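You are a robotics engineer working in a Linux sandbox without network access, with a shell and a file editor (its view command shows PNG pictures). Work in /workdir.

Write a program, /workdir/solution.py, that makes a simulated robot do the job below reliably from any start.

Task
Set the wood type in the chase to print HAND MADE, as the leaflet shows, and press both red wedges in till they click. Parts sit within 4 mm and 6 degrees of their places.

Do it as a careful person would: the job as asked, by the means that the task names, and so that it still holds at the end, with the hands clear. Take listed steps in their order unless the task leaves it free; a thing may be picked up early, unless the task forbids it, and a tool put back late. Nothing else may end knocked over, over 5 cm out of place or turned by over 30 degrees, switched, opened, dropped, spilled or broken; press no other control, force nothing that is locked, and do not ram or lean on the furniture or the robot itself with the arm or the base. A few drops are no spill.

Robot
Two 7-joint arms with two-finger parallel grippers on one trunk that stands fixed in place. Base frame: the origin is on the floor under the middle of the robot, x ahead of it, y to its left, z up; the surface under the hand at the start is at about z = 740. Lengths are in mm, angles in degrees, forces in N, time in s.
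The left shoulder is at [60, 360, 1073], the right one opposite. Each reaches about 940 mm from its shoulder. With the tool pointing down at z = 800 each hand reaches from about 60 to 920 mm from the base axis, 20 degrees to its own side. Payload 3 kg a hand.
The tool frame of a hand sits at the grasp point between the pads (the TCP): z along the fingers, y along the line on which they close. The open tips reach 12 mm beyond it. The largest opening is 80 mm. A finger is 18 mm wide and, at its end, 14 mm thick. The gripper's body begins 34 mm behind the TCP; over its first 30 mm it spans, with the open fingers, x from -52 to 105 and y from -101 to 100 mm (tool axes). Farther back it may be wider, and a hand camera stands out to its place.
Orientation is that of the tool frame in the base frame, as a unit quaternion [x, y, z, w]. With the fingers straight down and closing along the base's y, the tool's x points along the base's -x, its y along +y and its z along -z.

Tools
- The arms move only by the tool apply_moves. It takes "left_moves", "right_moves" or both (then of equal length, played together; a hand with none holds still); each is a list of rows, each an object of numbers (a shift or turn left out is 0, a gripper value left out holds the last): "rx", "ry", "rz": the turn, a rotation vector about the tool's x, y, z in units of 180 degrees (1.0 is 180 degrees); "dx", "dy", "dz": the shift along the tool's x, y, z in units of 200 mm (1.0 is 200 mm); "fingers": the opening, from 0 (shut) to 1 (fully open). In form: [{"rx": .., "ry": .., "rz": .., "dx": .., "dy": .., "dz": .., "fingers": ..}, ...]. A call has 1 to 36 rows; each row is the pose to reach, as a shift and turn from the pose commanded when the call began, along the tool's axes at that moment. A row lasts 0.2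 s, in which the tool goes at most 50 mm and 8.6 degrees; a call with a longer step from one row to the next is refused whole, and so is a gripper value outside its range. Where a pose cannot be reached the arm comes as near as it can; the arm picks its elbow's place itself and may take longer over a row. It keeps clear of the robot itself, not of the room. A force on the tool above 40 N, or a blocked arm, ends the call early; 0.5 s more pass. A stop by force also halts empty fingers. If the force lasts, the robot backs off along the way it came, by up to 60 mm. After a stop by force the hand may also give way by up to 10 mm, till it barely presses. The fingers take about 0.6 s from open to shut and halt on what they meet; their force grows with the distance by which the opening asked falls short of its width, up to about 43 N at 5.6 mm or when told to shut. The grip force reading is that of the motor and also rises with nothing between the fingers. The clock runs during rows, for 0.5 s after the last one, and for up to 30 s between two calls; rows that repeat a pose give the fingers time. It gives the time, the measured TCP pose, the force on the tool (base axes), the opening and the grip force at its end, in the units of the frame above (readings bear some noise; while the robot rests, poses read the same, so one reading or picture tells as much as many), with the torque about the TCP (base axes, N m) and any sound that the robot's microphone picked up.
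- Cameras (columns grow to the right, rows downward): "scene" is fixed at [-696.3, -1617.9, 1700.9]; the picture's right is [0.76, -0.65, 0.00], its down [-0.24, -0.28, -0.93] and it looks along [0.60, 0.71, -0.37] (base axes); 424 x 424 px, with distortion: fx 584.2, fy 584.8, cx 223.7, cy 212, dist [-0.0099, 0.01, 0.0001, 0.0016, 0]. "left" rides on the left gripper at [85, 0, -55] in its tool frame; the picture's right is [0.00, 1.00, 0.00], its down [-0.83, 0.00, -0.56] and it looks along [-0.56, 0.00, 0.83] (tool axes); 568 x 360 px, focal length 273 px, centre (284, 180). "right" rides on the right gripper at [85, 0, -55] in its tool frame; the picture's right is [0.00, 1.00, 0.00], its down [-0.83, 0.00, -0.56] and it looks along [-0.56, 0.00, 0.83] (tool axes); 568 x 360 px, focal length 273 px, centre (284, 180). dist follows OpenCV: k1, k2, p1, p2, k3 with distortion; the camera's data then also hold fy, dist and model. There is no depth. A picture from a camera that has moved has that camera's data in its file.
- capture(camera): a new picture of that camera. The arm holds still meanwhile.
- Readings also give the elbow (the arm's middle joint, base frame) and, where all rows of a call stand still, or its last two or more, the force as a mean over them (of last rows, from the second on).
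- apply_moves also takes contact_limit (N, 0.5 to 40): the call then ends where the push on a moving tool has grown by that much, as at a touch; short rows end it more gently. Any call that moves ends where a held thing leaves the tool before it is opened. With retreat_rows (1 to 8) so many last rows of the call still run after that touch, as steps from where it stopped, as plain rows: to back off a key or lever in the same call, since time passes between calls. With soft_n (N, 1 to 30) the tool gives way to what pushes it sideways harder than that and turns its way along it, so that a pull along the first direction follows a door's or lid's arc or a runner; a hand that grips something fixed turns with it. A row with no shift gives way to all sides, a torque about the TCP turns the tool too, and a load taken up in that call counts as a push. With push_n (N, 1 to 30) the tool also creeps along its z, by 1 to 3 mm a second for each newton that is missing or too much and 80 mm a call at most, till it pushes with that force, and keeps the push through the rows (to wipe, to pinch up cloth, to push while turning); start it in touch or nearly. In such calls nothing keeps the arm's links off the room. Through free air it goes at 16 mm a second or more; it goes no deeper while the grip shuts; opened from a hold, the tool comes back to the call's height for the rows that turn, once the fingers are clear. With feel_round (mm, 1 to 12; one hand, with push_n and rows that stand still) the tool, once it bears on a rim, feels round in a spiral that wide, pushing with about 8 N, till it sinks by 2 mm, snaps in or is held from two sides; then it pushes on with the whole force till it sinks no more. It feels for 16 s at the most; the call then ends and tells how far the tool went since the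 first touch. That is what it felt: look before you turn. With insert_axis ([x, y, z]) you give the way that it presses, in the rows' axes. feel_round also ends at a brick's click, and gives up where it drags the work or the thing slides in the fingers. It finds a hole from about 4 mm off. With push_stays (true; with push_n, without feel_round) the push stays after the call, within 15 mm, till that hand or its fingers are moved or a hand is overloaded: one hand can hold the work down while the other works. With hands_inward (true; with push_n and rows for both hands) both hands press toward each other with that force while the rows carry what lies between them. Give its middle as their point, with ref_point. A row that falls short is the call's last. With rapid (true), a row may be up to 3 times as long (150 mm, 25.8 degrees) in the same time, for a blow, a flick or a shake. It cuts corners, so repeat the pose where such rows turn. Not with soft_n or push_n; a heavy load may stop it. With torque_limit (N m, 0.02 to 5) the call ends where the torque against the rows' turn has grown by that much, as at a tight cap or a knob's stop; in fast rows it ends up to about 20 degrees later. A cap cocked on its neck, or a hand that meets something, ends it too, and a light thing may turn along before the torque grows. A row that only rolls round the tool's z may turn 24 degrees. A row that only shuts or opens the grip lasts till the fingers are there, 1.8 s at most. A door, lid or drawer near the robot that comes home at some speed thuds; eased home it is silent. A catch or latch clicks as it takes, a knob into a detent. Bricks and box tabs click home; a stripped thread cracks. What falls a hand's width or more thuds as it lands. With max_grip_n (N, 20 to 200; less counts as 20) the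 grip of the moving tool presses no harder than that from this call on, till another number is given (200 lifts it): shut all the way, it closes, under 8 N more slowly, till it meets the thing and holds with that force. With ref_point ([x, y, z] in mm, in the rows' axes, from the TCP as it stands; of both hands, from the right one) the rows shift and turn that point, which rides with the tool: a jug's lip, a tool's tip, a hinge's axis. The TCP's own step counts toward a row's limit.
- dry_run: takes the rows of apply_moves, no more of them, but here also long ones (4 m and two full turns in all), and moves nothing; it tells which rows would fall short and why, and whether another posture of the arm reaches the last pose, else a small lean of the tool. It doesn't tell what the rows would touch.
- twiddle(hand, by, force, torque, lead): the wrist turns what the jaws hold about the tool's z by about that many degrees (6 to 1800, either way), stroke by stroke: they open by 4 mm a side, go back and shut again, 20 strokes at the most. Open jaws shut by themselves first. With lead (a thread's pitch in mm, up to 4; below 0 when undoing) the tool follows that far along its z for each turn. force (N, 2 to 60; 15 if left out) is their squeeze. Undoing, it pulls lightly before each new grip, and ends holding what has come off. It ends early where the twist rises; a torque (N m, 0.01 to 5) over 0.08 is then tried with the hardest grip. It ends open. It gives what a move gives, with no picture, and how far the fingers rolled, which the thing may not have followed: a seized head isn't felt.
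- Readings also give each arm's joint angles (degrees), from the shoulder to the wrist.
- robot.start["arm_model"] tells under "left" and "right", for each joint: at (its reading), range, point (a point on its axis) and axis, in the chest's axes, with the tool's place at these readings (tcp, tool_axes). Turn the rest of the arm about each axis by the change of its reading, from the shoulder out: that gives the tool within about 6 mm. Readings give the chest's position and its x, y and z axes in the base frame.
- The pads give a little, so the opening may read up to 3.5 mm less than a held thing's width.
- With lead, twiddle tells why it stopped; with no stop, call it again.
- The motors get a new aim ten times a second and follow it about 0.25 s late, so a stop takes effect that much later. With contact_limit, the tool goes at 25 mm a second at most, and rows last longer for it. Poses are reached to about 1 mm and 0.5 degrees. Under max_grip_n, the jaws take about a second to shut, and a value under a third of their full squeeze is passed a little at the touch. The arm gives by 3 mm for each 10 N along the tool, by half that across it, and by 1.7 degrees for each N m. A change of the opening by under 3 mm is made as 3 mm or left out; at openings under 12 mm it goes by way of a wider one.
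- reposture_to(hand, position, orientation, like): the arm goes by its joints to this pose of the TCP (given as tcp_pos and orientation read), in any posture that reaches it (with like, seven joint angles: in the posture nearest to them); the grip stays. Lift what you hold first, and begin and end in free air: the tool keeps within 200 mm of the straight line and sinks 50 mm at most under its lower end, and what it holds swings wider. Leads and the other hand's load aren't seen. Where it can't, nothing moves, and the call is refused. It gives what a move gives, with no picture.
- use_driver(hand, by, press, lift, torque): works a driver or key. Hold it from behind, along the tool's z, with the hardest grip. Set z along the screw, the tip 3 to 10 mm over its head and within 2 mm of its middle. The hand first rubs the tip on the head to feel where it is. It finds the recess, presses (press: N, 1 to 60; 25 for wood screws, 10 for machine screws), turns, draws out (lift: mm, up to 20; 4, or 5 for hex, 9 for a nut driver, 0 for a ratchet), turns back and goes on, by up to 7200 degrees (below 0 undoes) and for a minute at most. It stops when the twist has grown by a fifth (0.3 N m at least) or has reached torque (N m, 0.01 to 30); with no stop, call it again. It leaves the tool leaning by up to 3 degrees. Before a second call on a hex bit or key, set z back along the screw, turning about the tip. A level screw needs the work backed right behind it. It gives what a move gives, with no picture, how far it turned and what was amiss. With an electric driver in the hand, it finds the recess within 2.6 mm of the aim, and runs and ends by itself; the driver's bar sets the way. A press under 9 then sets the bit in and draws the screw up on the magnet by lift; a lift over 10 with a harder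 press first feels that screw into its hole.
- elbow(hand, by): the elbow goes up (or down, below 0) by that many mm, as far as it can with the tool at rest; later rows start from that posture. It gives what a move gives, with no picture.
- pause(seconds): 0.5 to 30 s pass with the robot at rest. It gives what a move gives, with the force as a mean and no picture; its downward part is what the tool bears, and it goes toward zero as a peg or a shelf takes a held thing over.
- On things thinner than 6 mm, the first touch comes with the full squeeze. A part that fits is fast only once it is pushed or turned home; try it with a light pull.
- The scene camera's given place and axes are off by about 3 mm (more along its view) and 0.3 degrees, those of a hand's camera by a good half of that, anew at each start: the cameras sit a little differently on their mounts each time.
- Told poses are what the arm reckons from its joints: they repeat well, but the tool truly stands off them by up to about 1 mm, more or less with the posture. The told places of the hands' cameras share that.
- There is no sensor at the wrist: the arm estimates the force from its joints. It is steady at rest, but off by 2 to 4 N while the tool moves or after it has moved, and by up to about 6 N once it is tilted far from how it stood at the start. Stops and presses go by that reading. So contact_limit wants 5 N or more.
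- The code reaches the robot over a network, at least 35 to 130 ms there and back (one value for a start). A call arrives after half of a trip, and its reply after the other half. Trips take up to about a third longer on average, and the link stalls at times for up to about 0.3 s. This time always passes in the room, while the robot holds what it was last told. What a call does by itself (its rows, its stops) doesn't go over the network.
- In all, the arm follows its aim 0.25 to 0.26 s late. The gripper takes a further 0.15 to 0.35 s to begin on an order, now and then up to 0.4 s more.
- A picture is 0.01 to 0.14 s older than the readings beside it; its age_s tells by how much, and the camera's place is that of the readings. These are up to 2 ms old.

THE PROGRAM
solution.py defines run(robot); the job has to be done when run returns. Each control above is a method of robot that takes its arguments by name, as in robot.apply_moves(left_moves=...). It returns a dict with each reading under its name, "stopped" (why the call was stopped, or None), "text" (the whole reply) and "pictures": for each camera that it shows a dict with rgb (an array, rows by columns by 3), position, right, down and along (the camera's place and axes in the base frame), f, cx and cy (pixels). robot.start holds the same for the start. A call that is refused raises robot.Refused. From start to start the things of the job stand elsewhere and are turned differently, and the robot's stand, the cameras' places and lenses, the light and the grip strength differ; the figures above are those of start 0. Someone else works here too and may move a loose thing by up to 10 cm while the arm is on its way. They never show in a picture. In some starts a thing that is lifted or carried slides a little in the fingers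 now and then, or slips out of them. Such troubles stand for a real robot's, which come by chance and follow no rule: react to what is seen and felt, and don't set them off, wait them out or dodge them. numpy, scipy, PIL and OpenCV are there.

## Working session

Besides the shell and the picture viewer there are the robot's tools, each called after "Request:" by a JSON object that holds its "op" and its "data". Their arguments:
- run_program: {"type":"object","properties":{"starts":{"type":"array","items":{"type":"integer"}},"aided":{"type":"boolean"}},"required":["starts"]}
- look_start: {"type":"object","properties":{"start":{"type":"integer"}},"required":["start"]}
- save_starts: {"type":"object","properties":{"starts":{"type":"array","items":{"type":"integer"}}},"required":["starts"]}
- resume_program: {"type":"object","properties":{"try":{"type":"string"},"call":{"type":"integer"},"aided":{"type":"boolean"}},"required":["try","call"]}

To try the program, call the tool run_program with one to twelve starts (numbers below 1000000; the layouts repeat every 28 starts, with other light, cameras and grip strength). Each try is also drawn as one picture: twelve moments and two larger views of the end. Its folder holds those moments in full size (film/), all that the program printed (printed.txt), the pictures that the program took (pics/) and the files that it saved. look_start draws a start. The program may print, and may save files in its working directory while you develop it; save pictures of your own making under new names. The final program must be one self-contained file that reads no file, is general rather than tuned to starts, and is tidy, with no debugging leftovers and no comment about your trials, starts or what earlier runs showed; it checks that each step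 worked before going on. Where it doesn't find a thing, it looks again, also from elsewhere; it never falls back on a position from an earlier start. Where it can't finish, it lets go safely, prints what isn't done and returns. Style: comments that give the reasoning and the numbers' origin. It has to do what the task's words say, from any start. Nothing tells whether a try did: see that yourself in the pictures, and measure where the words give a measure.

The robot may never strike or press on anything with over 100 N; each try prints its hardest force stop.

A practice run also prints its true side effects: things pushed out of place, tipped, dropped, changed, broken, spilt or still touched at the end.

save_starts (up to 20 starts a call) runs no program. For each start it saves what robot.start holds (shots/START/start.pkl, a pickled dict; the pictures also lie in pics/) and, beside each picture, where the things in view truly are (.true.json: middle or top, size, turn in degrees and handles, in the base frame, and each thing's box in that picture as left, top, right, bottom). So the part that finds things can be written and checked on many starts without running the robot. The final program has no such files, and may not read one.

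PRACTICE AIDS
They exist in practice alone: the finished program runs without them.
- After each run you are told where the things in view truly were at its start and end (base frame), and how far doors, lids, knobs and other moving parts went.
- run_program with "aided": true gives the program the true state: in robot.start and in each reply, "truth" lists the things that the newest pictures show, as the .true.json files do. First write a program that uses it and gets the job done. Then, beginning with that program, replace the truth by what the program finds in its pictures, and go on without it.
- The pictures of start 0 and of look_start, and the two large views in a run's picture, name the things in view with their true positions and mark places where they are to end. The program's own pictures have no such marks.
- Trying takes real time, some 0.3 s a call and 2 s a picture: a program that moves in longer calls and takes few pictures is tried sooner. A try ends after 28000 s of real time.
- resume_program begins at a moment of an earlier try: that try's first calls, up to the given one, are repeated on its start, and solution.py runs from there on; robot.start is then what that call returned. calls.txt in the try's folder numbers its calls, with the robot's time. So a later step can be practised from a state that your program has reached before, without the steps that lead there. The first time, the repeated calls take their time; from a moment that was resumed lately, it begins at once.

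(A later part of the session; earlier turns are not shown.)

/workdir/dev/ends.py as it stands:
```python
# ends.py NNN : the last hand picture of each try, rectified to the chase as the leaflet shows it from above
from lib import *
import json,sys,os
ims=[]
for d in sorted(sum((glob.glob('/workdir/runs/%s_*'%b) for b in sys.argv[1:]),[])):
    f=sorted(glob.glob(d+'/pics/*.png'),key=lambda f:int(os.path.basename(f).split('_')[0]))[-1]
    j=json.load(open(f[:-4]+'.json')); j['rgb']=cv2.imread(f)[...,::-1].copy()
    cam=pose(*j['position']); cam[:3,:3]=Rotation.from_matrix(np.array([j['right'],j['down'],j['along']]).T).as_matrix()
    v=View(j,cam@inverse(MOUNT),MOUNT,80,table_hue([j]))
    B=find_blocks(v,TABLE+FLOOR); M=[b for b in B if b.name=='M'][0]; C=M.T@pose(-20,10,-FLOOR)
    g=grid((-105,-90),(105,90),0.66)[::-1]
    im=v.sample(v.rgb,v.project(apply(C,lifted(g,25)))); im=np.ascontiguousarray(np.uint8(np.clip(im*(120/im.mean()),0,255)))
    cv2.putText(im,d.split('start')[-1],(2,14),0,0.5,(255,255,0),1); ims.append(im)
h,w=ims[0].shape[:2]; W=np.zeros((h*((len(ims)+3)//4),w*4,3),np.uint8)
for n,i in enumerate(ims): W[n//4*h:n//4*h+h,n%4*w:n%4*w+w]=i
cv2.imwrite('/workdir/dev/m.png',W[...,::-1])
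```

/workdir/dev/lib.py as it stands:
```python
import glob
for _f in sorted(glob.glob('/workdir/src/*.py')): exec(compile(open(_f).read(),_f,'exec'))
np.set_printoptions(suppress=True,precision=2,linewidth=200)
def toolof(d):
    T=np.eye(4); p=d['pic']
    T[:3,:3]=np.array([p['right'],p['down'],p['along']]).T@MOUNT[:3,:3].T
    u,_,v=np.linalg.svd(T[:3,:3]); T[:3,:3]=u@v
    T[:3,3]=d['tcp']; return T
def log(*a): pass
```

Request:
{"op": "run_program", "data": {"starts": [295656,134816,257445,819058,235294,245457,6075,12569,387140,398205]}}

```text
start 295656: the program ran to its end; ended at 520 s after 328 calls; force stops 0; side effects: none; picture: runs/025_start295656/film.png
truly, at the start (base frame, mm): iron chase middle [511.0, 44.0, 747.0], turned 139.0 degrees; letter h block middle [616.0, 293.0, 752.0], turned 53.0 degrees; letter a block middle [808.0, -178.0, 752.0], turned -2.0 degrees; letter n block middle [729.0, 258.0, 752.0], turned -165.0 degrees; letter d block middle [825.0, -44.0, 752.0], turned 159.0 degrees; leaf block middle [785.0, 390.0, 752.0], turned 29.0 degrees; leaf block middle [730.0, -55.0, 752.0], turned -92.0 degrees; letter m block middle [764.0, -380.0, 752.0], turned -93.0 degrees; letter a block middle [589.0, 390.0, 752.0], turned 158.0 degrees; letter d block middle [698.0, -111.0, 752.0], turned -37.0 degrees; letter e block middle [791.0, 245.0, 752.0], turned 167.0 degrees; spacing bar middle [871.0, 305.0, 749.0], turned -8.0 degrees; spacing bar middle [768.0, 34.0, 749.0], turned -15.0 degrees; side stick middle [850.0, -295.0, 749.0], turned -93.0 degrees; locking wedge middle [720.0, -241.0, 750.0], turned 128.0 degrees; locking wedge middle [697.0, -331.0, 750.0], turned 179.0 degrees
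truly, at the end (base frame, mm): iron chase middle [510.0, 43.0, 747.0], turned 139.0 degrees; letter h block middle [445.0, 39.0, 757.0], turned -41.0 degrees; letter a block middle [524.0, 44.0, 757.0], turned 139.0 degrees; letter n block middle [487.0, 2.0, 757.0], turned 139.0 degrees; letter d block middle [545.0, 26.0, 757.0], turned 139.0 degrees; leaf block middle [482.0, 81.0, 757.0], turned 139.0 degrees; leaf block middle [529.0, -35.0, 757.0], turned 139.0 degrees; letter m block middle [503.0, 63.0, 757.0], turned 139.0 degrees; letter a block middle [466.0, 21.0, 757.0], turned 139.0 degrees; letter d block middle [508.0, -16.0, 757.0], turned 139.0 degrees; letter e block middle [566.0, 7.0, 757.0], turned 139.0 degrees; spacing bar middle [542.0, 65.0, 754.0], turned 139.0 degrees; spacing bar middle [505.0, 23.0, 754.0], turned -41.0 degrees; side stick middle [457.0, 89.0, 754.0], turned 48.0 degrees; locking wedge middle [584.0, 53.0, 756.0], turned -41.0 degrees; locking wedge middle [524.0, 106.0, 756.0], turned -42.0 degrees
Both wedges have clicked. All is in place.

start 134816: the program ran to its end; ended at 692 s after 395 calls; force stops 0; side effects: none; picture: runs/025_start134816/film.png
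truly, at the start (base frame, mm): iron chase middle [491.0, -148.0, 747.0], turned 5.0 degrees; letter h block middle [511.0, 60.0, 752.0], turned -156.0 degrees; letter a block middle [610.0, -333.0, 752.0], turned -59.0 degrees; letter n block middle [697.0, -45.0, 752.0], turned 22.0 degrees; letter d block middle [760.0, -370.0, 752.0], turned 150.0 degrees; leaf block middle [716.0, 283.0, 752.0], turned -130.0 degrees; leaf block middle [774.0, -21.0, 752.0], turned -119.0 degrees; letter m block middle [676.0, -425.0, 752.0], turned 30.0 degrees; letter a block middle [811.0, 156.0, 752.0], turned 126.0 degrees; letter d block middle [705.0, -132.0, 752.0], turned -57.0 degrees; letter e block middle [657.0, 213.0, 752.0], turned 134.0 degrees; spacing bar middle [735.0, 110.0, 749.0], turned -100.0 degrees; spacing bar middle [617.0, 144.0, 749.0], turned -171.0 degrees; side stick middle [532.0, -386.0, 749.0], turned 87.0 degrees; locking wedge middle [675.0, -343.0, 750.0], turned 40.0 degrees; locking wedge middle [792.0, -94.0, 750.0], turned -113.0 degrees
truly, at the end (base frame, mm): iron chase middle [492.0, -148.0, 747.0], turned 5.0 degrees; letter h block middle [535.0, -99.0, 757.0], turned -175.0 degrees; letter a block middle [507.0, -101.0, 757.0], turned 5.0 degrees; letter n block middle [479.0, -103.0, 757.0], turned 5.0 degrees; letter d block middle [456.0, -162.0, 757.0], turned 5.0 degrees; leaf block middle [540.0, -156.0, 757.0], turned 5.0 degrees; leaf block middle [423.0, -108.0, 757.0], turned 5.0 degrees; letter m block middle [512.0, -158.0, 757.0], turned 5.0 degrees; letter a block middle [484.0, -160.0, 757.0], turned 5.0 degrees; letter d block middle [451.0, -106.0, 757.0], turned 5.0 degrees; letter e block middle [428.0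, -164.0, 757.0], turned 4.0 degrees; spacing bar middle [486.0, -188.0, 754.0], turned -176.0 degrees; spacing bar middle [482.0, -131.0, 754.0], turned 5.0 degrees; side stick middle [562.0, -142.0, 754.0], turned 95.0 degrees; locking wedge middle [447.0, -209.0, 756.0], turned 5.0 degrees; locking wedge middle [527.0, -202.0, 756.0], turned 5.0 degrees
Trouble with the stick: it has been moved
Trouble with the bar: stopped in row 1 (left hand): the held thing left the tool; the commanded pose is now the measured one
Trouble with the bar: stopped in row 2 (left hand): the held thing left the tool; the commanded pose is now the measured one
Trouble with the E: stopped in row 8 (left hand): the held thing left the tool; the commanded pose is now the measured one
Both wedges have clicked. All is in place.

start 257445: the program ran to its end; ended at 584 s after 363 calls; force stops 0; side effects: none; picture: runs/025_start257445/film.png
truly, at the start (base frame, mm): iron chase middle [636.0, -21.0, 747.0], turned -95.0 degrees; letter h block middle [833.0, 130.0, 752.0], turned 8.0 degrees; letter a block middle [522.0, -264.0, 752.0], turned -136.0 degrees; letter n block middle [500.0, 126.0, 752.0], turned -56.0 degrees; letter d block middle [657.0, -324.0, 752.0], turned -160.0 degrees; leaf block middle [609.0, 183.0, 752.0], turned -38.0 degrees; leaf block middle [503.0, -69.0, 752.0], turned -26.0 degrees; letter m block middle [595.0, -264.0, 752.0], turned 54.0 degrees; letter a block middle [806.0, 2.0, 752.0], turned 16.0 degrees; letter d block middle [433.0, -278.0, 752.0], turned 54.0 degrees; letter e block middle [719.0, 216.0, 752.0], turned 156.0 degrees; spacing bar middle [494.0, 325.0, 749.0], turned -23.0 degrees; spacing bar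 middle [869.0, 210.0, 749.0], turned 172.0 degrees; side stick middle [799.0, -340.0, 749.0], turned -73.0 degrees; locking wedge middle [743.0, -206.0, 750.0], turned -58.0 degrees; locking wedge middle [802.0, -154.0, 750.0], turned 29.0 degrees
truly, at the end (base frame, mm): iron chase middle [637.0, -22.0, 747.0], turned -95.0 degrees; letter h block middle [679.0, -72.0, 757.0], turned -95.0 degrees; letter a block middle [628.0, -11.0, 757.0], turned -95.0 degrees; letter n block middle [684.0, -16.0, 757.0], turned -95.0 degrees; letter d block middle [686.0, 12.0, 757.0], turned -95.0 degrees; leaf block middle [623.0, -67.0, 757.0], turned -95.0 degrees; leaf block middle [688.0, 40.0, 757.0], turned -95.0 degrees; letter m block middle [625.0, -39.0, 757.0], turned -95.0 degrees; letter a block middle [681.0, -44.0, 757.0], turned -95.0 degrees; letter d block middle [630.0, 16.0, 757.0], turned -95.0 degrees; letter e block middle [632.0, 44.0, 757.0], turned -95.0 degrees; spacing bar middle [600.0, -9.0, 754.0], turned -95.0 degrees; spacing bar middle [656.0, -14.0, 754.0], turned 85.0 degrees; side stick middle [631.0, -92.0, 754.0], turned -5.0 degrees; locking wedge middle [585.0, 32.0, 756.0], turned -95.0 degrees; locking wedge middle [578.0, -48.0, 756.0], turned 85.0 degrees
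Trouble with the H: it has been moved
Trouble with the H: it has been moved
Trouble with the D: it has slid too far in the fingers
Both wedges have clicked. All is in place.

start 819058: the program ran to its end; ended at 477 s after 316 calls; force stops 0; side effects: none; picture: runs/025_start819058/film.png
truly, at the start (base frame, mm): iron chase middle [585.0, -100.0, 747.0], turned -90.0 degrees; letter h block middle [649.0, 222.0, 752.0], turned 179.0 degrees; letter a block middle [698.0, -333.0, 752.0], turned -69.0 degrees; letter n block middle [550.0, -252.0, 752.0], turned -105.0 degrees; letter d block middle [380.0, -310.0, 752.0], turned -156.0 degrees; leaf block middle [503.0, 91.0, 752.0], turned 155.0 degrees; leaf block middle [364.0, -171.0, 752.0], turned -91.0 degrees; letter m block middle [417.0, -71.0, 752.0], turned -176.0 degrees; letter a block middle [484.0, 258.0, 752.0], turned 112.0 degrees; letter d block middle [466.0, -168.0, 752.0], turned 23.0 degrees; letter e block middle [751.0, -56.0, 752.0], turned -67.0 degrees; spacing bar middle [732.0, 189.0, 749.0], turned 92.0 degrees; spacing bar middle [851.0, 209.0, 749.0], turned -121.0 degrees; side stick middle [763.0, -397.0, 749.0], turned 165.0 degrees; locking wedge middle [771.0, 47.0, 750.0], turned 47.0 degrees; locking wedge middle [661.0, -275.0, 750.0], turned 164.0 degrees
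truly, at the end (base frame, mm): iron chase middle [585.0, -101.0, 747.0], turned -90.0 degrees; letter h block middle [632.0, -148.0, 757.0], turned 90.0 degrees; letter a block middle [631.0, -120.0, 757.0], turned -90.0 degrees; letter n block middle [631.0, -92.0, 757.0], turned -90.0 degrees; letter d block middle [575.0, -64.0, 757.0], turned -90.0 degrees; leaf block middle [631.0, -36.0, 757.0], turned -90.0 degrees; leaf block middle [576.0, -148.0, 757.0], turned -90.0 degrees; letter m block middle [575.0, -120.0, 757.0], turned -90.0 degrees; letter a block middle [575.0, -92.0, 757.0], turned -90.0 degrees; letter d block middle [631.0, -64.0, 757.0], turned -90.0 degrees; letter e block middle [575.0, -36.0, 757.0], turned -90.0 degrees; spacing bar middle [603.0, -92.0, 754.0], turned 90.0 degrees; spacing bar middle [547.0, -92.0, 754.0], turned 90.0 degrees; side stick middle [586.0, -172.0, 754.0], turned -180.0 degrees; locking wedge middle [529.0, -132.0, 756.0], turned 91.0 degrees; locking wedge middle [528.0, -52.0, 756.0], turned 89.0 degrees
Both wedges have clicked. All is in place.

start 235294: the program ran to its end; ended at 554 s after 343 calls; force stops 0; side effects: none; picture: runs/025_start235294/film.png
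truly, at the start (base frame, mm): iron chase middle [555.0, 23.0, 747.0], turned -29.0 degrees; letter h block middle [616.0, 365.0, 752.0], turned -82.0 degrees; letter a block middle [610.0, -197.0, 752.0], turned 175.0 degrees; letter n block middle [623.0, 192.0, 752.0], turned 73.0 degrees; letter d block middle [780.0, -364.0, 752.0], turned -125.0 degrees; leaf block middle [739.0, 98.0, 752.0], turned 148.0 degrees; leaf block middle [754.0, 8.0, 752.0], turned 127.0 degrees; letter m block middle [699.0, -148.0, 752.0], turned -153.0 degrees; letter a block middle [777.0, 230.0, 752.0], turned -25.0 degrees; letter d block middle [669.0, -244.0, 752.0], turned -143.0 degrees; letter e block middle [819.0, 95.0, 752.0], turned 161.0 degrees; spacing bar middle [751.0, 351.0, 749.0], turned -69.0 degrees; spacing bar middle [860.0, 277.0, 749.0], turned -57.0 degrees; side stick middle [867.0, -362.0, 749.0], turned -68.0 degrees; locking wedge middle [805.0, -107.0, 750.0], turned 69.0 degrees; locking wedge middle [839.0, -24.0, 750.0], turned 10.0 degrees
truly, at the end (base frame, mm): iron chase middle [557.0, 23.0, 747.0], turned -29.0 degrees; letter h block middle [621.0, 40.0, 757.0], turned -29.0 degrees; letter a block middle [596.0, 54.0, 757.0], turned -29.0 degrees; letter n block middle [572.0, 67.0, 757.0], turned -29.0 degrees; letter d block middle [520.0, 32.0, 757.0], turned -29.0 degrees; leaf block middle [594.0, -9.0, 757.0], turned -29.0 degrees; leaf block middle [523.0, 94.0, 757.0], turned -29.0 degrees; letter m block middle [569.0, 4.0, 757.0], turned -29.0 degrees; letter a block middle [544.0, 18.0, 757.0], turned -29.0 degrees; letter d block middle [547.0, 81.0, 757.0], turned -29.0 degrees; letter e block middle [495.0, 45.0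, 757.0], turned -29.0 degrees; spacing bar middle [558.0, 43.0, 754.0], turned -29.0 degrees; spacing bar middle [529.0, -6.0, 754.0], turned -29.0 degrees; side stick middle [619.0, -11.0, 754.0], turned 61.0 degrees; locking wedge middle [486.0, -3.0, 756.0], turned 151.0 degrees; locking wedge middle [556.0, -42.0, 756.0], turned -29.0 degrees
Trouble with the A: stopped in row 2 (right hand): the held thing left the tool; the commanded pose is now the measured one
Both wedges have clicked. All is in place.

start 245457: the program ran to its end; ended at 601 s after 369 calls; force stops 0; side effects: none; picture: runs/025_start245457/film.png
truly, at the start (base frame, mm): iron chase middle [437.0, 26.0, 747.0], turned 62.0 degrees; letter h block middle [595.0, 258.0, 752.0], turned -35.0 degrees; letter a block middle [463.0, -141.0, 752.0], turned -113.0 degrees; letter n block middle [674.0, 34.0, 752.0], turned -65.0 degrees; letter d block middle [711.0, -342.0, 752.0], turned 90.0 degrees; leaf block middle [541.0, 360.0, 752.0], turned -111.0 degrees; leaf block middle [713.0, 113.0, 752.0], turned -58.0 degrees; letter m block middle [666.0, -79.0, 752.0], turned 50.0 degrees; letter a block middle [669.0, 331.0, 752.0], turned 93.0 degrees; letter d block middle [742.0, -150.0, 752.0], turned 152.0 degrees; letter e block middle [479.0, 314.0, 752.0], turned 162.0 degrees; spacing bar middle [684.0, 228.0, 749.0], turned -94.0 degrees; spacing bar middle [794.0, 307.0, 749.0], turned 153.0 degrees; side stick middle [663.0, -232.0, 749.0], turned 120.0 degrees; locking wedge middle [583.0, -57.0, 750.0], turned -113.0 degrees; locking wedge middle [553.0, -215.0, 750.0], turned -123.0 degrees
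truly, at the end (base frame, mm): iron chase middle [437.0, 27.0, 747.0], turned 62.0 degrees; letter h block middle [419.0, 91.0, 757.0], turned 62.0 degrees; letter a block middle [406.0, 66.0, 757.0], turned 62.0 degrees; letter n block middle [393.0, 42.0, 757.0], turned -118.0 degrees; letter d block middle [429.0, -9.0, 757.0], turned 62.0 degrees; leaf block middle [367.0, -8.0, 757.0], turned 62.0 degrees; leaf block middle [469.0, 65.0, 757.0], turned 62.0 degrees; letter m block middle [456.0, 40.0, 757.0], turned 62.0 degrees; letter a block middle [442.0, 15.0, 757.0], turned 62.0 degrees; letter d block middle [380.0, 17.0, 757.0], turned 62.0 degrees; letter e block middle [416.0, -34.0, 757.0], turned 62.0 degrees; spacing bar middle [417.0, 28.0, 754.0], turned -118.0 degrees; spacing bar middle [467.0, 1.0, 754.0], turned 62.0 degrees; side stick middle [471.0, 90.0, 754.0], turned 152.0 degrees; locking wedge middle [464.0, -43.0, 756.0], turned -118.0 degrees; locking wedge middle [502.0, 28.0, 756.0], turned -118.0 degrees
Trouble with the H: stopped in row 8 (left hand): the held thing left the tool; the commanded pose is now the measured one
Trouble with the N: stopped in row 11 (right hand): the held thing left the tool; the commanded pose is now the measured one
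Trouble with the leaf: stopped in row 2 (left hand): the held thing left the tool; the commanded pose is now the measured one
Both wedges have clicked. All is in place.

start 6075: the program ran to its end; ended at 456 s after 301 calls; force stops 0; side effects: none; picture: runs/025_start6075/film.png
truly, at the start (base frame, mm): iron chase middle [512.0, 33.0, 747.0], turned 0.0 degrees; letter h block middle [728.0, 278.0, 752.0], turned -156.0 degrees; letter a block middle [477.0, -241.0, 752.0], turned 143.0 degrees; letter n block middle [475.0, 232.0, 752.0], turned -65.0 degrees; letter d block middle [472.0, -116.0, 752.0], turned 162.0 degrees; leaf block middle [681.0, 434.0, 752.0], turned 40.0 degrees; leaf block middle [714.0, -92.0, 752.0], turned -174.0 degrees; letter m block middle [679.0, 119.0, 752.0], turned 125.0 degrees; letter a block middle [613.0, 281.0, 752.0], turned -162.0 degrees; letter d block middle [687.0, -347.0, 752.0], turned 112.0 degrees; letter e block middle [550.0, 340.0, 752.0], turned 40.0 degrees; spacing bar middle [859.0, 351.0, 749.0], turned -36.0 degrees; spacing bar middle [458.0, 464.0, 749.0], turned -24.0 degrees; side stick middle [772.0, -238.0, 749.0], turned 175.0 degrees; locking wedge middle [709.0, 30.0, 750.0], turned 67.0 degrees; locking wedge middle [643.0, -222.0, 750.0], turned -155.0 degrees
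truly, at the end (base frame, mm): iron chase middle [512.0, 34.0, 747.0], turned -1.0 degrees; letter h block middle [559.0, 79.0, 757.0], turned 179.0 degrees; letter a block middle [503.0, 24.0, 757.0], turned 0.0 degrees; letter n block middle [503.0, 80.0, 757.0], turned -1.0 degrees; letter d block middle [475.0, 80.0, 757.0], turned -1.0 degrees; leaf block middle [559.0, 23.0, 757.0], turned -1.0 degrees; leaf block middle [447.0, 80.0, 757.0], turned -1.0 degrees; letter m block middle [531.0, 23.0, 757.0], turned -1.0 degrees; letter a block middle [531.0, 79.0, 757.0], turned -1.0 degrees; letter d block middle [475.0, 24.0, 757.0], turned 0.0 degrees; letter e block middle [447.0, 24.0, 757.0], turned -1.0 degrees; spacing bar middle [502.0, -4.0, 754.0], turned -1.0 degrees; spacing bar middle [503.0, 52.0, 754.0], turned -1.0 degrees; side stick middle [583.0, 33.0, 754.0], turned -90.0 degrees; locking wedge middle [463.0, -23.0, 756.0], turned 0.0 degrees; locking wedge middle [543.0, -23.0, 756.0], turned 180.0 degrees
Trouble with the N: it has been moved
Both wedges have clicked. All is in place.

start 12569: the program ran to its end; ended at 542 s after 345 calls; force stops 0; side effects: none; picture: runs/025_start12569/film.png
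truly, at the start (base frame, mm): iron chase middle [469.0, 26.0, 747.0], turned -81.0 degrees; letter h block middle [539.0, 287.0, 752.0], turned -102.0 degrees; letter a block middle [741.0, -234.0, 752.0], turned 97.0 degrees; letter n block middle [881.0, 112.0, 752.0], turned 89.0 degrees; letter d block middle [641.0, -117.0, 752.0], turned 95.0 degrees; leaf block middle [640.0, 193.0, 752.0], turned -108.0 degrees; leaf block middle [762.0, 31.0, 752.0], turned -171.0 degrees; letter m block middle [613.0, -177.0, 752.0], turned -5.0 degrees; letter a block middle [750.0, -70.0, 752.0], turned -88.0 degrees; letter d block middle [532.0, -220.0, 752.0], turned 171.0 degrees; letter e block middle [652.0, 135.0, 752.0], turned 97.0 degrees; spacing bar middle [702.0, 135.0, 749.0], turned 94.0 degrees; spacing bar middle [762.0, 143.0, 749.0], turned -85.0 degrees; side stick middle [655.0, -469.0, 749.0], turned 127.0 degrees; locking wedge middle [568.0, -145.0, 750.0], turned -103.0 degrees; locking wedge middle [477.0, -211.0, 750.0], turned -81.0 degrees
truly, at the end (base frame, mm): iron chase middle [469.0, 26.0, 747.0], turned -81.0 degrees; letter h block middle [522.0, -13.0, 757.0], turned -81.0 degrees; letter a block middle [458.0, 34.0, 757.0], turned -81.0 degrees; letter n block middle [513.0, 43.0, 757.0], turned 99.0 degrees; letter d block middle [453.0, 61.0, 757.0], turned -81.0 degrees; leaf block middle [504.0, 98.0, 757.0], turned -81.0 degrees; leaf block middle [467.0, -22.0, 757.0], turned -81.0 degrees; letter m block middle [462.0, 6.0, 757.0], turned -81.0 degrees; letter a block middle [518.0, 15.0, 757.0], turned -81.0 degrees; letter d block middle [509.0, 70.0, 757.0], turned -81.0 degrees; letter e block middle [449.0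, 89.0, 757.0], turned -81.0 degrees; spacing bar middle [485.0, 38.0, 754.0], turned 99.0 degrees; spacing bar middle [430.0, 29.0, 754.0], turned -81.0 degrees; side stick middle [481.0, -44.0, 754.0], turned -171.0 degrees; locking wedge middle [405.0, 65.0, 756.0], turned -80.0 degrees; locking wedge middle [418.0, -14.0, 756.0], turned -81.0 degrees
Trouble with the H: it has been moved
Trouble with the H: it has been moved
Both wedges have clicked. All is in place.

start 387140: the program ran to its end; ended at 659 s after 395 calls; force stops 0; side effects: none; picture: runs/025_start387140/film.png
truly, at the start (base frame, mm): iron chase middle [550.0, -68.0, 747.0], turned 65.0 degrees; letter h block middle [607.0, 169.0, 752.0], turned 47.0 degrees; letter a block middle [482.0, -296.0, 752.0], turned 174.0 degrees; letter n block middle [682.0, 169.0, 752.0], turned 173.0 degrees; letter d block middle [665.0, -327.0, 752.0], turned 177.0 degrees; leaf block middle [744.0, 168.0, 752.0], turned -21.0 degrees; leaf block middle [598.0, -259.0, 752.0], turned 178.0 degrees; letter m block middle [706.0, -151.0, 752.0], turned -122.0 degrees; letter a block middle [917.0, 185.0, 752.0], turned 85.0 degrees; letter d block middle [768.0, -378.0, 752.0], turned -153.0 degrees; letter e block middle [525.0, 147.0, 752.0], turned 76.0 degrees; spacing bar middle [776.0, 25.0, 749.0], turned 51.0 degrees; spacing bar middle [813.0, 277.0, 749.0], turned 167.0 degrees; side stick middle [630.0, -429.0, 749.0], turned -172.0 degrees; locking wedge middle [849.0, -317.0, 750.0], turned 8.0 degrees; locking wedge middle [777.0, -132.0, 750.0], turned 2.0 degrees
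truly, at the end (base frame, mm): iron chase middle [550.0, -67.0, 747.0], turned 65.0 degrees; letter h block middle [529.0, -4.0, 757.0], turned 65.0 degrees; letter a block middle [517.0, -30.0, 757.0], turned 65.0 degrees; letter n block middle [505.0, -55.0, 757.0], turned 65.0 degrees; letter d block middle [493.0, -80.0, 757.0], turned 65.0 degrees; leaf block middle [580.0, -29.0, 757.0], turned 65.0 degrees; leaf block middle [481.0, -106.0, 757.0], turned 65.0 degrees; letter m block middle [568.0, -54.0, 757.0], turned 65.0 degrees; letter a block middle [556.0, -79.0, 757.0], turned 65.0 degrees; letter d block middle [544.0, -104.0, 757.0], turned 65.0 degrees; letter e block middle [532.0, -130.0, 757.0], turned 65.0 degrees; spacing bar middle [530.0, -68.0, 754.0], turned 65.0 degrees; spacing bar middle [581.0, -93.0, 754.0], turned 64.0 degrees; side stick middle [580.0, -3.0, 754.0], turned -25.0 degrees; locking wedge middle [614.0, -64.0, 756.0], turned 64.0 degrees; locking wedge middle [580.0, -136.0, 756.0], turned 65.0 degrees
Trouble with the A: stopped in row 2 (right hand): the held thing left the tool; the commanded pose is now the measured one
Both wedges have clicked. All is in place.

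start 398205: the program ran to its end; ended at 574 s after 348 calls; force stops 0; side effects: none; picture: runs/025_start398205/film.png
truly, at the start (base frame, mm): iron chase middle [546.0, 29.0, 747.0], turned 154.0 degrees; letter h block middle [713.0, -32.0, 752.0], turned -54.0 degrees; letter a block middle [749.0, 34.0, 752.0], turned -159.0 degrees; letter n block middle [837.0, 184.0, 752.0], turned -95.0 degrees; letter d block middle [543.0, -146.0, 752.0], turned 151.0 degrees; leaf block middle [598.0, 376.0, 752.0], turned 149.0 degrees; leaf block middle [771.0, -207.0, 752.0], turned -28.0 degrees; letter m block middle [841.0, -32.0, 752.0], turned -55.0 degrees; letter a block middle [544.0, 291.0, 752.0], turned 156.0 degrees; letter d block middle [560.0, -232.0, 752.0], turned -88.0 degrees; letter e block middle [714.0, 276.0, 752.0], turned -133.0 degrees; spacing bar middle [855.0, 460.0, 749.0], turned 67.0 degrees; spacing bar middle [860.0, 318.0, 749.0], turned 16.0 degrees; side stick middle [926.0, -290.0, 749.0], turned 163.0 degrees; locking wedge middle [801.0, -92.0, 750.0], turned 4.0 degrees; locking wedge middle [646.0, -196.0, 750.0], turned -117.0 degrees
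truly, at the end (base frame, mm): iron chase middle [545.0, 28.0, 747.0], turned 155.0 degrees; letter h block middle [482.0, 6.0, 757.0], turned -25.0 degrees; letter a block middle [508.0, -5.0, 757.0], turned 155.0 degrees; letter n block middle [533.0, -17.0, 757.0], turned 155.0 degrees; letter d block middle [558.0, -29.0, 757.0], turned 155.0 degrees; leaf block middle [506.0, 57.0, 757.0], turned 155.0 degrees; leaf block middle [584.0, -41.0, 757.0], turned 155.0 degrees; letter m block middle [532.0, 45.0, 757.0], turned 155.0 degrees; letter a block middle [557.0, 33.0, 757.0], turned 155.0 degrees; letter d block middle [582.0, 21.0, 757.0], turned 155.0 degrees; letter e block middle [608.0, 9.0, 757.0], turned 155.0 degrees; spacing bar middle [569.0, 59.0, 754.0], turned 155.0 degrees; spacing bar middle [545.0, 8.0, 754.0], turned 155.0 degrees; side stick middle [480.0, 58.0, 754.0], turned -115.0 degrees; locking wedge middle [541.0, 92.0, 756.0], turned -25.0 degrees; locking wedge middle [613.0, 58.0, 756.0], turned -25.0 degrees
Both wedges have clicked. All is in place.
```

```bash
cd /workdir/dev && python3 ends.py 025
```

```text
(no output)
```

Request:
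{"op": "run_program", "data": {"starts": [307158,308286,533667,578358,367773,378563,336145,364057]}}

```text
start 307158: the program ran to its end; ended at 524 s after 334 calls; force stops 0; side effects: none; picture: runs/026_start307158/film.png
truly, at the start (base frame, mm): iron chase middle [693.0, 14.0, 747.0], turned 156.0 degrees; letter h block middle [670.0, 422.0, 752.0], turned -19.0 degrees; letter a block middle [415.0, -265.0, 752.0], turned 9.0 degrees; letter n block middle [828.0, 165.0, 752.0], turned 168.0 degrees; letter d block middle [597.0, -180.0, 752.0], turned -177.0 degrees; leaf block middle [797.0, 336.0, 752.0], turned 171.0 degrees; leaf block middle [665.0, -235.0, 752.0], turned 97.0 degrees; letter m block middle [520.0, 100.0, 752.0], turned -153.0 degrees; letter a block middle [634.0, 254.0, 752.0], turned -128.0 degrees; letter d block middle [746.0, -400.0, 752.0], turned 109.0 degrees; letter e block middle [459.0, 158.0, 752.0], turned -144.0 degrees; spacing bar middle [716.0, 308.0, 749.0], turned 101.0 degrees; spacing bar middle [418.0, 288.0, 749.0], turned -124.0 degrees; side stick middle [846.0, 38.0, 749.0], turned 88.0 degrees; locking wedge middle [811.0, -320.0, 750.0], turned 73.0 degrees; locking wedge middle [457.0, -170.0, 750.0], turned -69.0 degrees
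truly, at the end (base frame, mm): iron chase middle [692.0, 13.0, 747.0], turned 156.0 degrees; letter h block middle [631.0, -10.0, 757.0], turned -24.0 degrees; letter a block middle [705.0, 18.0, 757.0], turned 156.0 degrees; letter n block middle [682.0, -33.0, 757.0], turned -24.0 degrees; letter d block middle [708.0, -44.0, 757.0], turned 156.0 degrees; leaf block middle [654.0, 41.0, 757.0], turned 156.0 degrees; leaf block middle [733.0, -55.0, 757.0], turned 156.0 degrees; letter m block middle [679.0, 30.0, 757.0], turned 156.0 degrees; letter a block middle [657.0, -21.0, 757.0], turned 156.0 degrees; letter d block middle [730.0, 7.0, 757.0], turned 156.0 degrees; letter e block middle [756.0, -4.0, 757.0], turned 156.0 degrees; spacing bar middle [694.0, -7.0, 754.0], turned -24.0 degrees; spacing bar middle [716.0, 44.0, 754.0], turned 156.0 degrees; side stick middle [627.0, 41.0, 754.0], turned 66.0 degrees; locking wedge middle [687.0, 77.0, 756.0], turned 156.0 degrees; locking wedge middle [760.0, 45.0, 756.0], turned -23.0 degrees
Trouble with the H: it has been moved
Both wedges have clicked. All is in place.

start 308286: the program ran to its end; ended at 541 s after 349 calls; force stops 0; side effects: none; picture: runs/026_start308286/film.png
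truly, at the start (base frame, mm): iron chase middle [621.0, -55.0, 747.0], turned -89.0 degrees; letter h block middle [492.0, 93.0, 752.0], turned -72.0 degrees; letter a block middle [660.0, -420.0, 752.0], turned -117.0 degrees; letter n block middle [576.0, 169.0, 752.0], turned 96.0 degrees; letter d block middle [748.0, -424.0, 752.0], turned -116.0 degrees; leaf block middle [621.0, 299.0, 752.0], turned -119.0 degrees; leaf block middle [598.0, -254.0, 752.0], turned 146.0 degrees; letter m block middle [747.0, -330.0, 752.0], turned 177.0 degrees; letter a block middle [834.0, 341.0, 752.0], turned -96.0 degrees; letter d block middle [521.0, -330.0, 752.0], turned 158.0 degrees; letter e block middle [471.0, -10.0, 752.0], turned -150.0 degrees; spacing bar middle [903.0, 232.0, 749.0], turned 76.0 degrees; spacing bar middle [790.0, 154.0, 749.0], turned 115.0 degrees; side stick middle [791.0, -210.0, 749.0], turned 101.0 degrees; locking wedge middle [743.0, 40.0, 750.0], turned -66.0 degrees; locking wedge middle [675.0, -302.0, 750.0], turned -63.0 degrees
truly, at the end (base frame, mm): iron chase middle [621.0, -55.0, 747.0], turned -88.0 degrees; letter h block middle [668.0, -101.0, 757.0], turned -88.0 degrees; letter a block middle [668.0, -73.0, 757.0], turned -88.0 degrees; letter n block middle [667.0, -45.0, 757.0], turned 92.0 degrees; letter d block middle [610.0, -18.0, 757.0], turned -88.0 degrees; leaf block middle [612.0, -102.0, 757.0], turned -88.0 degrees; leaf block middle [665.0, 11.0, 757.0], turned -88.0 degrees; letter m block middle [612.0, -74.0, 757.0], turned -88.0 degrees; letter a block middle [611.0, -46.0, 757.0], turned -88.0 degrees; letter d block middle [666.0, -17.0, 757.0], turned -88.0 degrees; letter e block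 middle [609.0, 10.0, 757.0], turned -88.0 degrees; spacing bar middle [583.0, -47.0, 754.0], turned 92.0 degrees; spacing bar middle [639.0, -46.0, 754.0], turned 92.0 degrees; side stick middle [623.0, -126.0, 754.0], turned -178.0 degrees; locking wedge middle [563.0, -8.0, 756.0], turned -90.0 degrees; locking wedge middle [565.0, -88.0, 756.0], turned -88.0 degrees
Trouble with the stick: stopped in row 7 (right hand): the held thing left the tool; the commanded pose is now the measured one
Both wedges have clicked. All is in place.

start 533667: the program ran to its end; ended at 513 s after 334 calls; force stops 0; side effects: none; picture: runs/026_start533667/film.png
truly, at the start (base frame, mm): iron chase middle [646.0, 51.0, 747.0], turned -91.0 degrees; letter h block middle [791.0, 408.0, 752.0], turned -179.0 degrees; letter a block middle [447.0, -54.0, 752.0], turned 174.0 degrees; letter n block middle [809.0, 175.0, 752.0], turned -9.0 degrees; letter d block middle [585.0, -171.0, 752.0], turned 172.0 degrees; leaf block middle [585.0, 207.0, 752.0], turned 8.0 degrees; leaf block middle [408.0, -214.0, 752.0], turned -113.0 degrees; letter m block middle [763.0, 20.0, 752.0], turned 5.0 degrees; letter a block middle [779.0, 109.0, 752.0], turned -146.0 degrees; letter d block middle [673.0, -218.0, 752.0], turned 60.0 degrees; letter e block middle [489.0, 24.0, 752.0], turned -62.0 degrees; spacing bar middle [680.0, 317.0, 749.0], turned 169.0 degrees; spacing bar middle [647.0, 464.0, 749.0], turned 71.0 degrees; side stick middle [674.0, -116.0, 749.0], turned -131.0 degrees; locking wedge middle [788.0, -56.0, 750.0], turned 46.0 degrees; locking wedge middle [539.0, -319.0, 750.0], turned -43.0 degrees
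truly, at the end (base frame, mm): iron chase middle [646.0, 51.0, 747.0], turned -90.0 degrees; letter h block middle [691.0, 4.0, 757.0], turned 90.0 degrees; letter a block middle [636.0, 60.0, 757.0], turned -90.0 degrees; letter n block middle [692.0, 60.0, 757.0], turned -90.0 degrees; letter d block middle [692.0, 88.0, 757.0], turned -90.0 degrees; leaf block middle [692.0, 116.0, 757.0], turned -90.0 degrees; leaf block middle [635.0, 4.0, 757.0], turned -90.0 degrees; letter m block middle [635.0, 32.0, 757.0], turned -90.0 degrees; letter a block middle [692.0, 32.0, 757.0], turned -90.0 degrees; letter d block middle [636.0, 88.0, 757.0], turned -90.0 degrees; letter e block middle [636.0, 116.0, 757.0], turned -90.0 degrees; spacing bar middle [664.0, 60.0, 754.0], turned 90.0 degrees; spacing bar middle [607.0, 61.0, 754.0], turned 90.0 degrees; side stick middle [645.0, -20.0, 754.0], turned 180.0 degrees; locking wedge middle [589.0, 101.0, 756.0], turned 90.0 degrees; locking wedge middle [589.0, 21.0, 756.0], turned -90.0 degrees
Trouble with the D: stopped in row 8 (right hand): the held thing left the tool; the commanded pose is now the measured one
Both wedges have clicked. All is in place.

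start 578358: the program ran to its end; ended at 498 s after 328 calls; force stops 0; side effects: none; picture: runs/026_start578358/film.png
truly, at the start (base frame, mm): iron chase middle [692.0, 48.0, 747.0], turned -89.0 degrees; letter h block middle [617.0, 224.0, 752.0], turned -74.0 degrees; letter a block middle [832.0, -135.0, 752.0], turned -20.0 degrees; letter n block middle [945.0, 345.0, 752.0], turned -67.0 degrees; letter d block middle [711.0, -333.0, 752.0], turned -139.0 degrees; leaf block middle [651.0, 294.0, 752.0], turned -123.0 degrees; leaf block middle [823.0, 156.0, 752.0], turned -78.0 degrees; letter m block middle [712.0, -133.0, 752.0], turned -57.0 degrees; letter a block middle [528.0, 352.0, 752.0], turned -164.0 degrees; letter d block middle [639.0, -110.0, 752.0], turned -75.0 degrees; letter e block middle [455.0, 64.0, 752.0], turned -29.0 degrees; spacing bar middle [474.0, 260.0, 749.0], turned -18.0 degrees; spacing bar middle [817.0, 256.0, 749.0], turned -58.0 degrees; side stick middle [857.0, 21.0, 749.0], turned -126.0 degrees; locking wedge middle [561.0, -218.0, 750.0], turned 52.0 degrees; locking wedge middle [770.0, -203.0, 750.0], turned 158.0 degrees
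truly, at the end (base frame, mm): iron chase middle [692.0, 48.0, 747.0], turned -89.0 degrees; letter h block middle [739.0, 1.0, 757.0], turned -89.0 degrees; letter a block middle [738.0, 29.0, 757.0], turned -89.0 degrees; letter n block middle [738.0, 57.0, 757.0], turned -89.0 degrees; letter d block middle [681.0, 84.0, 757.0], turned -89.0 degrees; leaf block middle [683.0, 0.0, 757.0], turned -89.0 degrees; leaf block middle [737.0, 113.0, 757.0], turned -89.0 degrees; letter m block middle [682.0, 28.0, 757.0], turned -89.0 degrees; letter a block middle [682.0, 56.0, 757.0], turned -89.0 degrees; letter d block middle [737.0, 85.0, 757.0], turned -89.0 degrees; letter e block middle [681.0, 112.0, 757.0], turned -89.0 degrees; spacing bar middle [653.0, 56.0, 754.0], turned -89.0 degrees; spacing bar middle [710.0, 57.0, 754.0], turned -89.0 degrees; side stick middle [693.0, -23.0, 754.0], turned -179.0 degrees; locking wedge middle [636.0, 16.0, 756.0], turned 91.0 degrees; locking wedge middle [635.0, 96.0, 756.0], turned 91.0 degrees
Both wedges have clicked. All is in place.

start 367773: the program ran to its end; ended at 557 s after 350 calls; force stops 0; side effects: none; picture: runs/026_start367773/film.png
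truly, at the start (base frame, mm): iron chase middle [594.0, 37.0, 747.0], turned -89.0 degrees; letter h block middle [418.0, 296.0, 752.0], turned 128.0 degrees; letter a block middle [662.0, -105.0, 752.0], turned 164.0 degrees; letter n block middle [618.0, 314.0, 752.0], turned -71.0 degrees; letter d block middle [468.0, -378.0, 752.0], turned -62.0 degrees; leaf block middle [776.0, 367.0, 752.0], turned -51.0 degrees; leaf block middle [770.0, -22.0, 752.0], turned -50.0 degrees; letter m block middle [853.0, -306.0, 752.0], turned 69.0 degrees; letter a block middle [430.0, 371.0, 752.0], turned 56.0 degrees; letter d block middle [576.0, -358.0, 752.0], turned 150.0 degrees; letter e block middle [466.0, -15.0, 752.0], turned 32.0 degrees; spacing bar middle [679.0, 274.0, 749.0], turned -95.0 degrees; spacing bar middle [778.0, 148.0, 749.0], turned 80.0 degrees; side stick middle [751.0, -270.0, 749.0], turned -92.0 degrees; locking wedge middle [733.0, 37.0, 750.0], turned -61.0 degrees; locking wedge middle [586.0, -112.0, 750.0], turned 154.0 degrees
truly, at the end (base frame, mm): iron chase middle [594.0, 37.0, 747.0], turned -89.0 degrees; letter h block middle [641.0, -10.0, 757.0], turned 91.0 degrees; letter a block middle [640.0, 18.0, 757.0], turned -89.0 degrees; letter n block middle [640.0, 46.0, 757.0], turned -89.0 degrees; letter d block middle [583.0, 73.0, 757.0], turned -89.0 degrees; leaf block middle [638.0, 102.0, 757.0], turned -89.0 degrees; leaf block middle [585.0, -11.0, 757.0], turned -89.0 degrees; letter m block middle [584.0, 17.0, 757.0], turned -89.0 degrees; letter a block middle [583.0, 45.0, 757.0], turned -89.0 degrees; letter d block middle [639.0, 74.0, 757.0], turned -89.0 degrees; letter e block middle [582.0,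 101.0, 757.0], turned -89.0 degrees; spacing bar middle [611.0, 45.0, 754.0], turned -89.0 degrees; spacing bar middle [555.0, 45.0, 754.0], turned 91.0 degrees; side stick middle [595.0, -34.0, 754.0], turned 1.0 degrees; locking wedge middle [536.0, 85.0, 756.0], turned -89.0 degrees; locking wedge middle [538.0, 5.0, 756.0], turned 91.0 degrees
Trouble with the bar: it has been moved
Both wedges have clicked. All is in place.

start 378563: the program ran to its end; ended at 599 s after 375 calls; force stops 0; side effects: none; picture: runs/026_start378563/film.png
truly, at the start (base frame, mm): iron chase middle [487.0, -80.0, 747.0], turned 77.0 degrees; letter h block middle [830.0, 200.0, 752.0], turned 91.0 degrees; letter a block middle [642.0, -347.0, 752.0], turned -129.0 degrees; letter n block middle [706.0, 279.0, 752.0], turned -127.0 degrees; letter d block middle [563.0, -533.0, 752.0], turned 100.0 degrees; leaf block middle [368.0, 204.0, 752.0], turned -54.0 degrees; leaf block middle [631.0, -459.0, 752.0], turned -21.0 degrees; letter m block middle [687.0, -270.0, 752.0], turned 84.0 degrees; letter a block middle [504.0, 147.0, 752.0], turned -11.0 degrees; letter d block middle [760.0, -126.0, 752.0], turned -132.0 degrees; letter e block middle [437.0, 88.0, 752.0], turned -77.0 degrees; spacing bar middle [718.0, 204.0, 749.0], turned 159.0 degrees; spacing bar middle [654.0, -73.0, 749.0], turned -83.0 degrees; side stick middle [754.0, -383.0, 749.0], turned -102.0 degrees; locking wedge middle [720.0, -22.0, 750.0], turned 101.0 degrees; locking wedge middle [631.0, -241.0, 750.0], turned 59.0 degrees
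truly, at the end (base frame, mm): iron chase middle [487.0, -80.0, 747.0], turned 77.0 degrees; letter h block middle [453.0, -24.0, 757.0], turned 77.0 degrees; letter a block middle [496.0, -92.0, 757.0], turned 77.0 degrees; letter n block middle [440.0, -79.0, 757.0], turned -103.0 degrees; letter d block middle [434.0, -106.0, 757.0], turned 77.0 degrees; leaf block middle [508.0, -37.0, 757.0], turned 77.0 degrees; leaf block middle [428.0, -134.0, 757.0], turned 77.0 degrees; letter m block middle [502.0, -64.0, 757.0], turned 77.0 degrees; letter a block middle [447.0, -52.0, 757.0], turned 77.0 degrees; letter d block middle [489.0, -119.0, 757.0], turned 77.0 degrees; letter e block middle [483.0, -146.0, 757.0], turned 77.0 degrees; spacing bar middle [523.0, -98.0, 754.0], turned 77.0 degrees; spacing bar middle [468.0, -85.0, 754.0], turned -103.0 degrees; side stick middle [503.0, -11.0, 754.0], turned -13.0 degrees; locking wedge middle [550.0, -62.0, 756.0], turned 78.0 degrees; locking wedge middle [532.0, -140.0, 756.0], turned 77.0 degrees
Trouble with the A: it is no longer where it was
Both wedges have clicked. All is in place.

start 336145: the program ran to its end; ended at 524 s after 329 calls; force stops 0; side effects: none; picture: runs/026_start336145/film.png
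truly, at the start (base frame, mm): iron chase middle [438.0, 175.0, 747.0], turned -178.0 degrees; letter h block middle [685.0, 152.0, 752.0], turned -4.0 degrees; letter a block middle [763.0, -20.0, 752.0], turned 162.0 degrees; letter n block middle [417.0, 309.0, 752.0], turned -17.0 degrees; letter d block middle [535.0, -55.0, 752.0], turned -77.0 degrees; leaf block middle [486.0, 406.0, 752.0], turned -178.0 degrees; leaf block middle [564.0, -130.0, 752.0], turned -73.0 degrees; letter m block middle [690.0, -8.0, 752.0], turned -167.0 degrees; letter a block middle [641.0, 308.0, 752.0], turned 14.0 degrees; letter d block middle [370.0, -126.0, 752.0], turned -105.0 degrees; letter e block middle [791.0, 146.0, 752.0], turned -14.0 degrees; spacing bar middle [690.0, 396.0, 749.0], turned 163.0 degrees; spacing bar middle [754.0, 286.0, 749.0], turned 172.0 degrees; side stick middle [737.0, -197.0, 749.0], turned 66.0 degrees; locking wedge middle [652.0, 67.0, 750.0], turned -17.0 degrees; locking wedge middle [575.0, 80.0, 750.0], turned -58.0 degrees
truly, at the end (base frame, mm): iron chase middle [438.0, 175.0, 747.0], turned -178.0 degrees; letter h block middle [393.0, 127.0, 757.0], turned 2.0 degrees; letter a block middle [447.0, 185.0, 757.0], turned -178.0 degrees; letter n block middle [449.0, 129.0, 757.0], turned 2.0 degrees; letter d block middle [477.0, 130.0, 757.0], turned -178.0 degrees; leaf block middle [505.0, 131.0, 757.0], turned -178.0 degrees; leaf block middle [391.0, 183.0, 757.0], turned -178.0 degrees; letter m block middle [419.0, 184.0, 757.0], turned -178.0 degrees; letter a block middle [421.0, 128.0, 757.0], turned -178.0 degrees; letter d block middle [475.0, 186.0, 757.0], turned -178.0 degrees; letter e block middle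 [503.0, 187.0, 757.0], turned -178.0 degrees; spacing bar middle [446.0, 214.0, 754.0], turned 2.0 degrees; spacing bar middle [448.0, 157.0, 754.0], turned -178.0 degrees; side stick middle [367.0, 172.0, 754.0], turned 92.0 degrees; locking wedge middle [405.0, 230.0, 756.0], turned 2.0 degrees; locking wedge middle [485.0, 233.0, 756.0], turned 2.0 degrees
Trouble with the A: it has been moved
Trouble with the A: it has been moved
Trouble with the leaf: stopped in row 11 (left hand): the held thing left the tool; the commanded pose is now the measured one
Trouble with the bar: stopped in row 6 (left hand): the held thing left the tool; the commanded pose is now the measured one
Both wedges have clicked. All is in place.

start 364057: the program ran to its end; ended at 534 s after 358 calls; force stops 0; side effects: none; picture: runs/026_start364057/film.png
truly, at the start (base frame, mm): iron chase middle [577.0, -14.0, 747.0], turned -91.0 degrees; letter h block middle [667.0, -169.0, 752.0], turned 0.0 degrees; letter a block middle [862.0, -309.0, 752.0], turned -90.0 degrees; letter n block middle [765.0, 13.0, 752.0], turned -89.0 degrees; letter d block middle [544.0, -403.0, 752.0], turned -124.0 degrees; leaf block middle [501.0, 296.0, 752.0], turned -62.0 degrees; leaf block middle [443.0, -163.0, 752.0], turned -111.0 degrees; letter m block middle [544.0, -212.0, 752.0], turned -157.0 degrees; letter a block middle [378.0, 121.0, 752.0], turned 98.0 degrees; letter d block middle [419.0, -22.0, 752.0], turned 60.0 degrees; letter e block middle [577.0, 230.0, 752.0], turned 89.0 degrees; spacing bar middle [710.0, 170.0, 749.0], turned 85.0 degrees; spacing bar middle [677.0, 399.0, 749.0], turned -123.0 degrees; side stick middle [742.0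, -181.0, 749.0], turned 79.0 degrees; locking wedge middle [736.0, -281.0, 750.0], turned -170.0 degrees; locking wedge middle [681.0, -376.0, 750.0], turned 83.0 degrees
truly, at the end (base frame, mm): iron chase middle [577.0, -15.0, 747.0], turned -91.0 degrees; letter h block middle [622.0, -63.0, 757.0], turned 89.0 degrees; letter a block middle [567.0, -6.0, 757.0], turned -91.0 degrees; letter n block middle [623.0, -7.0, 757.0], turned -91.0 degrees; letter d block middle [624.0, 21.0, 757.0], turned -91.0 degrees; leaf block middle [566.0, -62.0, 757.0], turned -91.0 degrees; leaf block middle [624.0, 49.0, 757.0], turned -91.0 degrees; letter m block middle [567.0, -34.0, 757.0], turned -91.0 degrees; letter a block middle [623.0, -35.0, 757.0], turned -91.0 degrees; letter d block middle [568.0, 22.0, 757.0], turned -91.0 degrees; letter e block middle [568.0, 50.0, 757.0], turned -91.0 degrees; spacing bar middle [595.0, -7.0, 754.0], turned 89.0 degrees; spacing bar middle [539.0, -5.0, 754.0], turned -91.0 degrees; side stick middle [576.0, -86.0, 754.0], turned -1.0 degrees; locking wedge middle [521.0, 35.0, 756.0], turned -91.0 degrees; locking wedge middle [520.0, -45.0, 756.0], turned 89.0 degrees
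Trouble with the M: it has been moved
Both wedges have clicked. All is in place.
```

```bash
cd /workdir/dev && python3 ends.py 025 026 && python3 -c "
import cv2; i=cv2.imread('m.png'); cv2.imwrite('m.png',cv2.resize(i,None,fx=0.7,fy=0.7,interpolation=cv2.INTER_AREA))"
```

```text
(no output)
```

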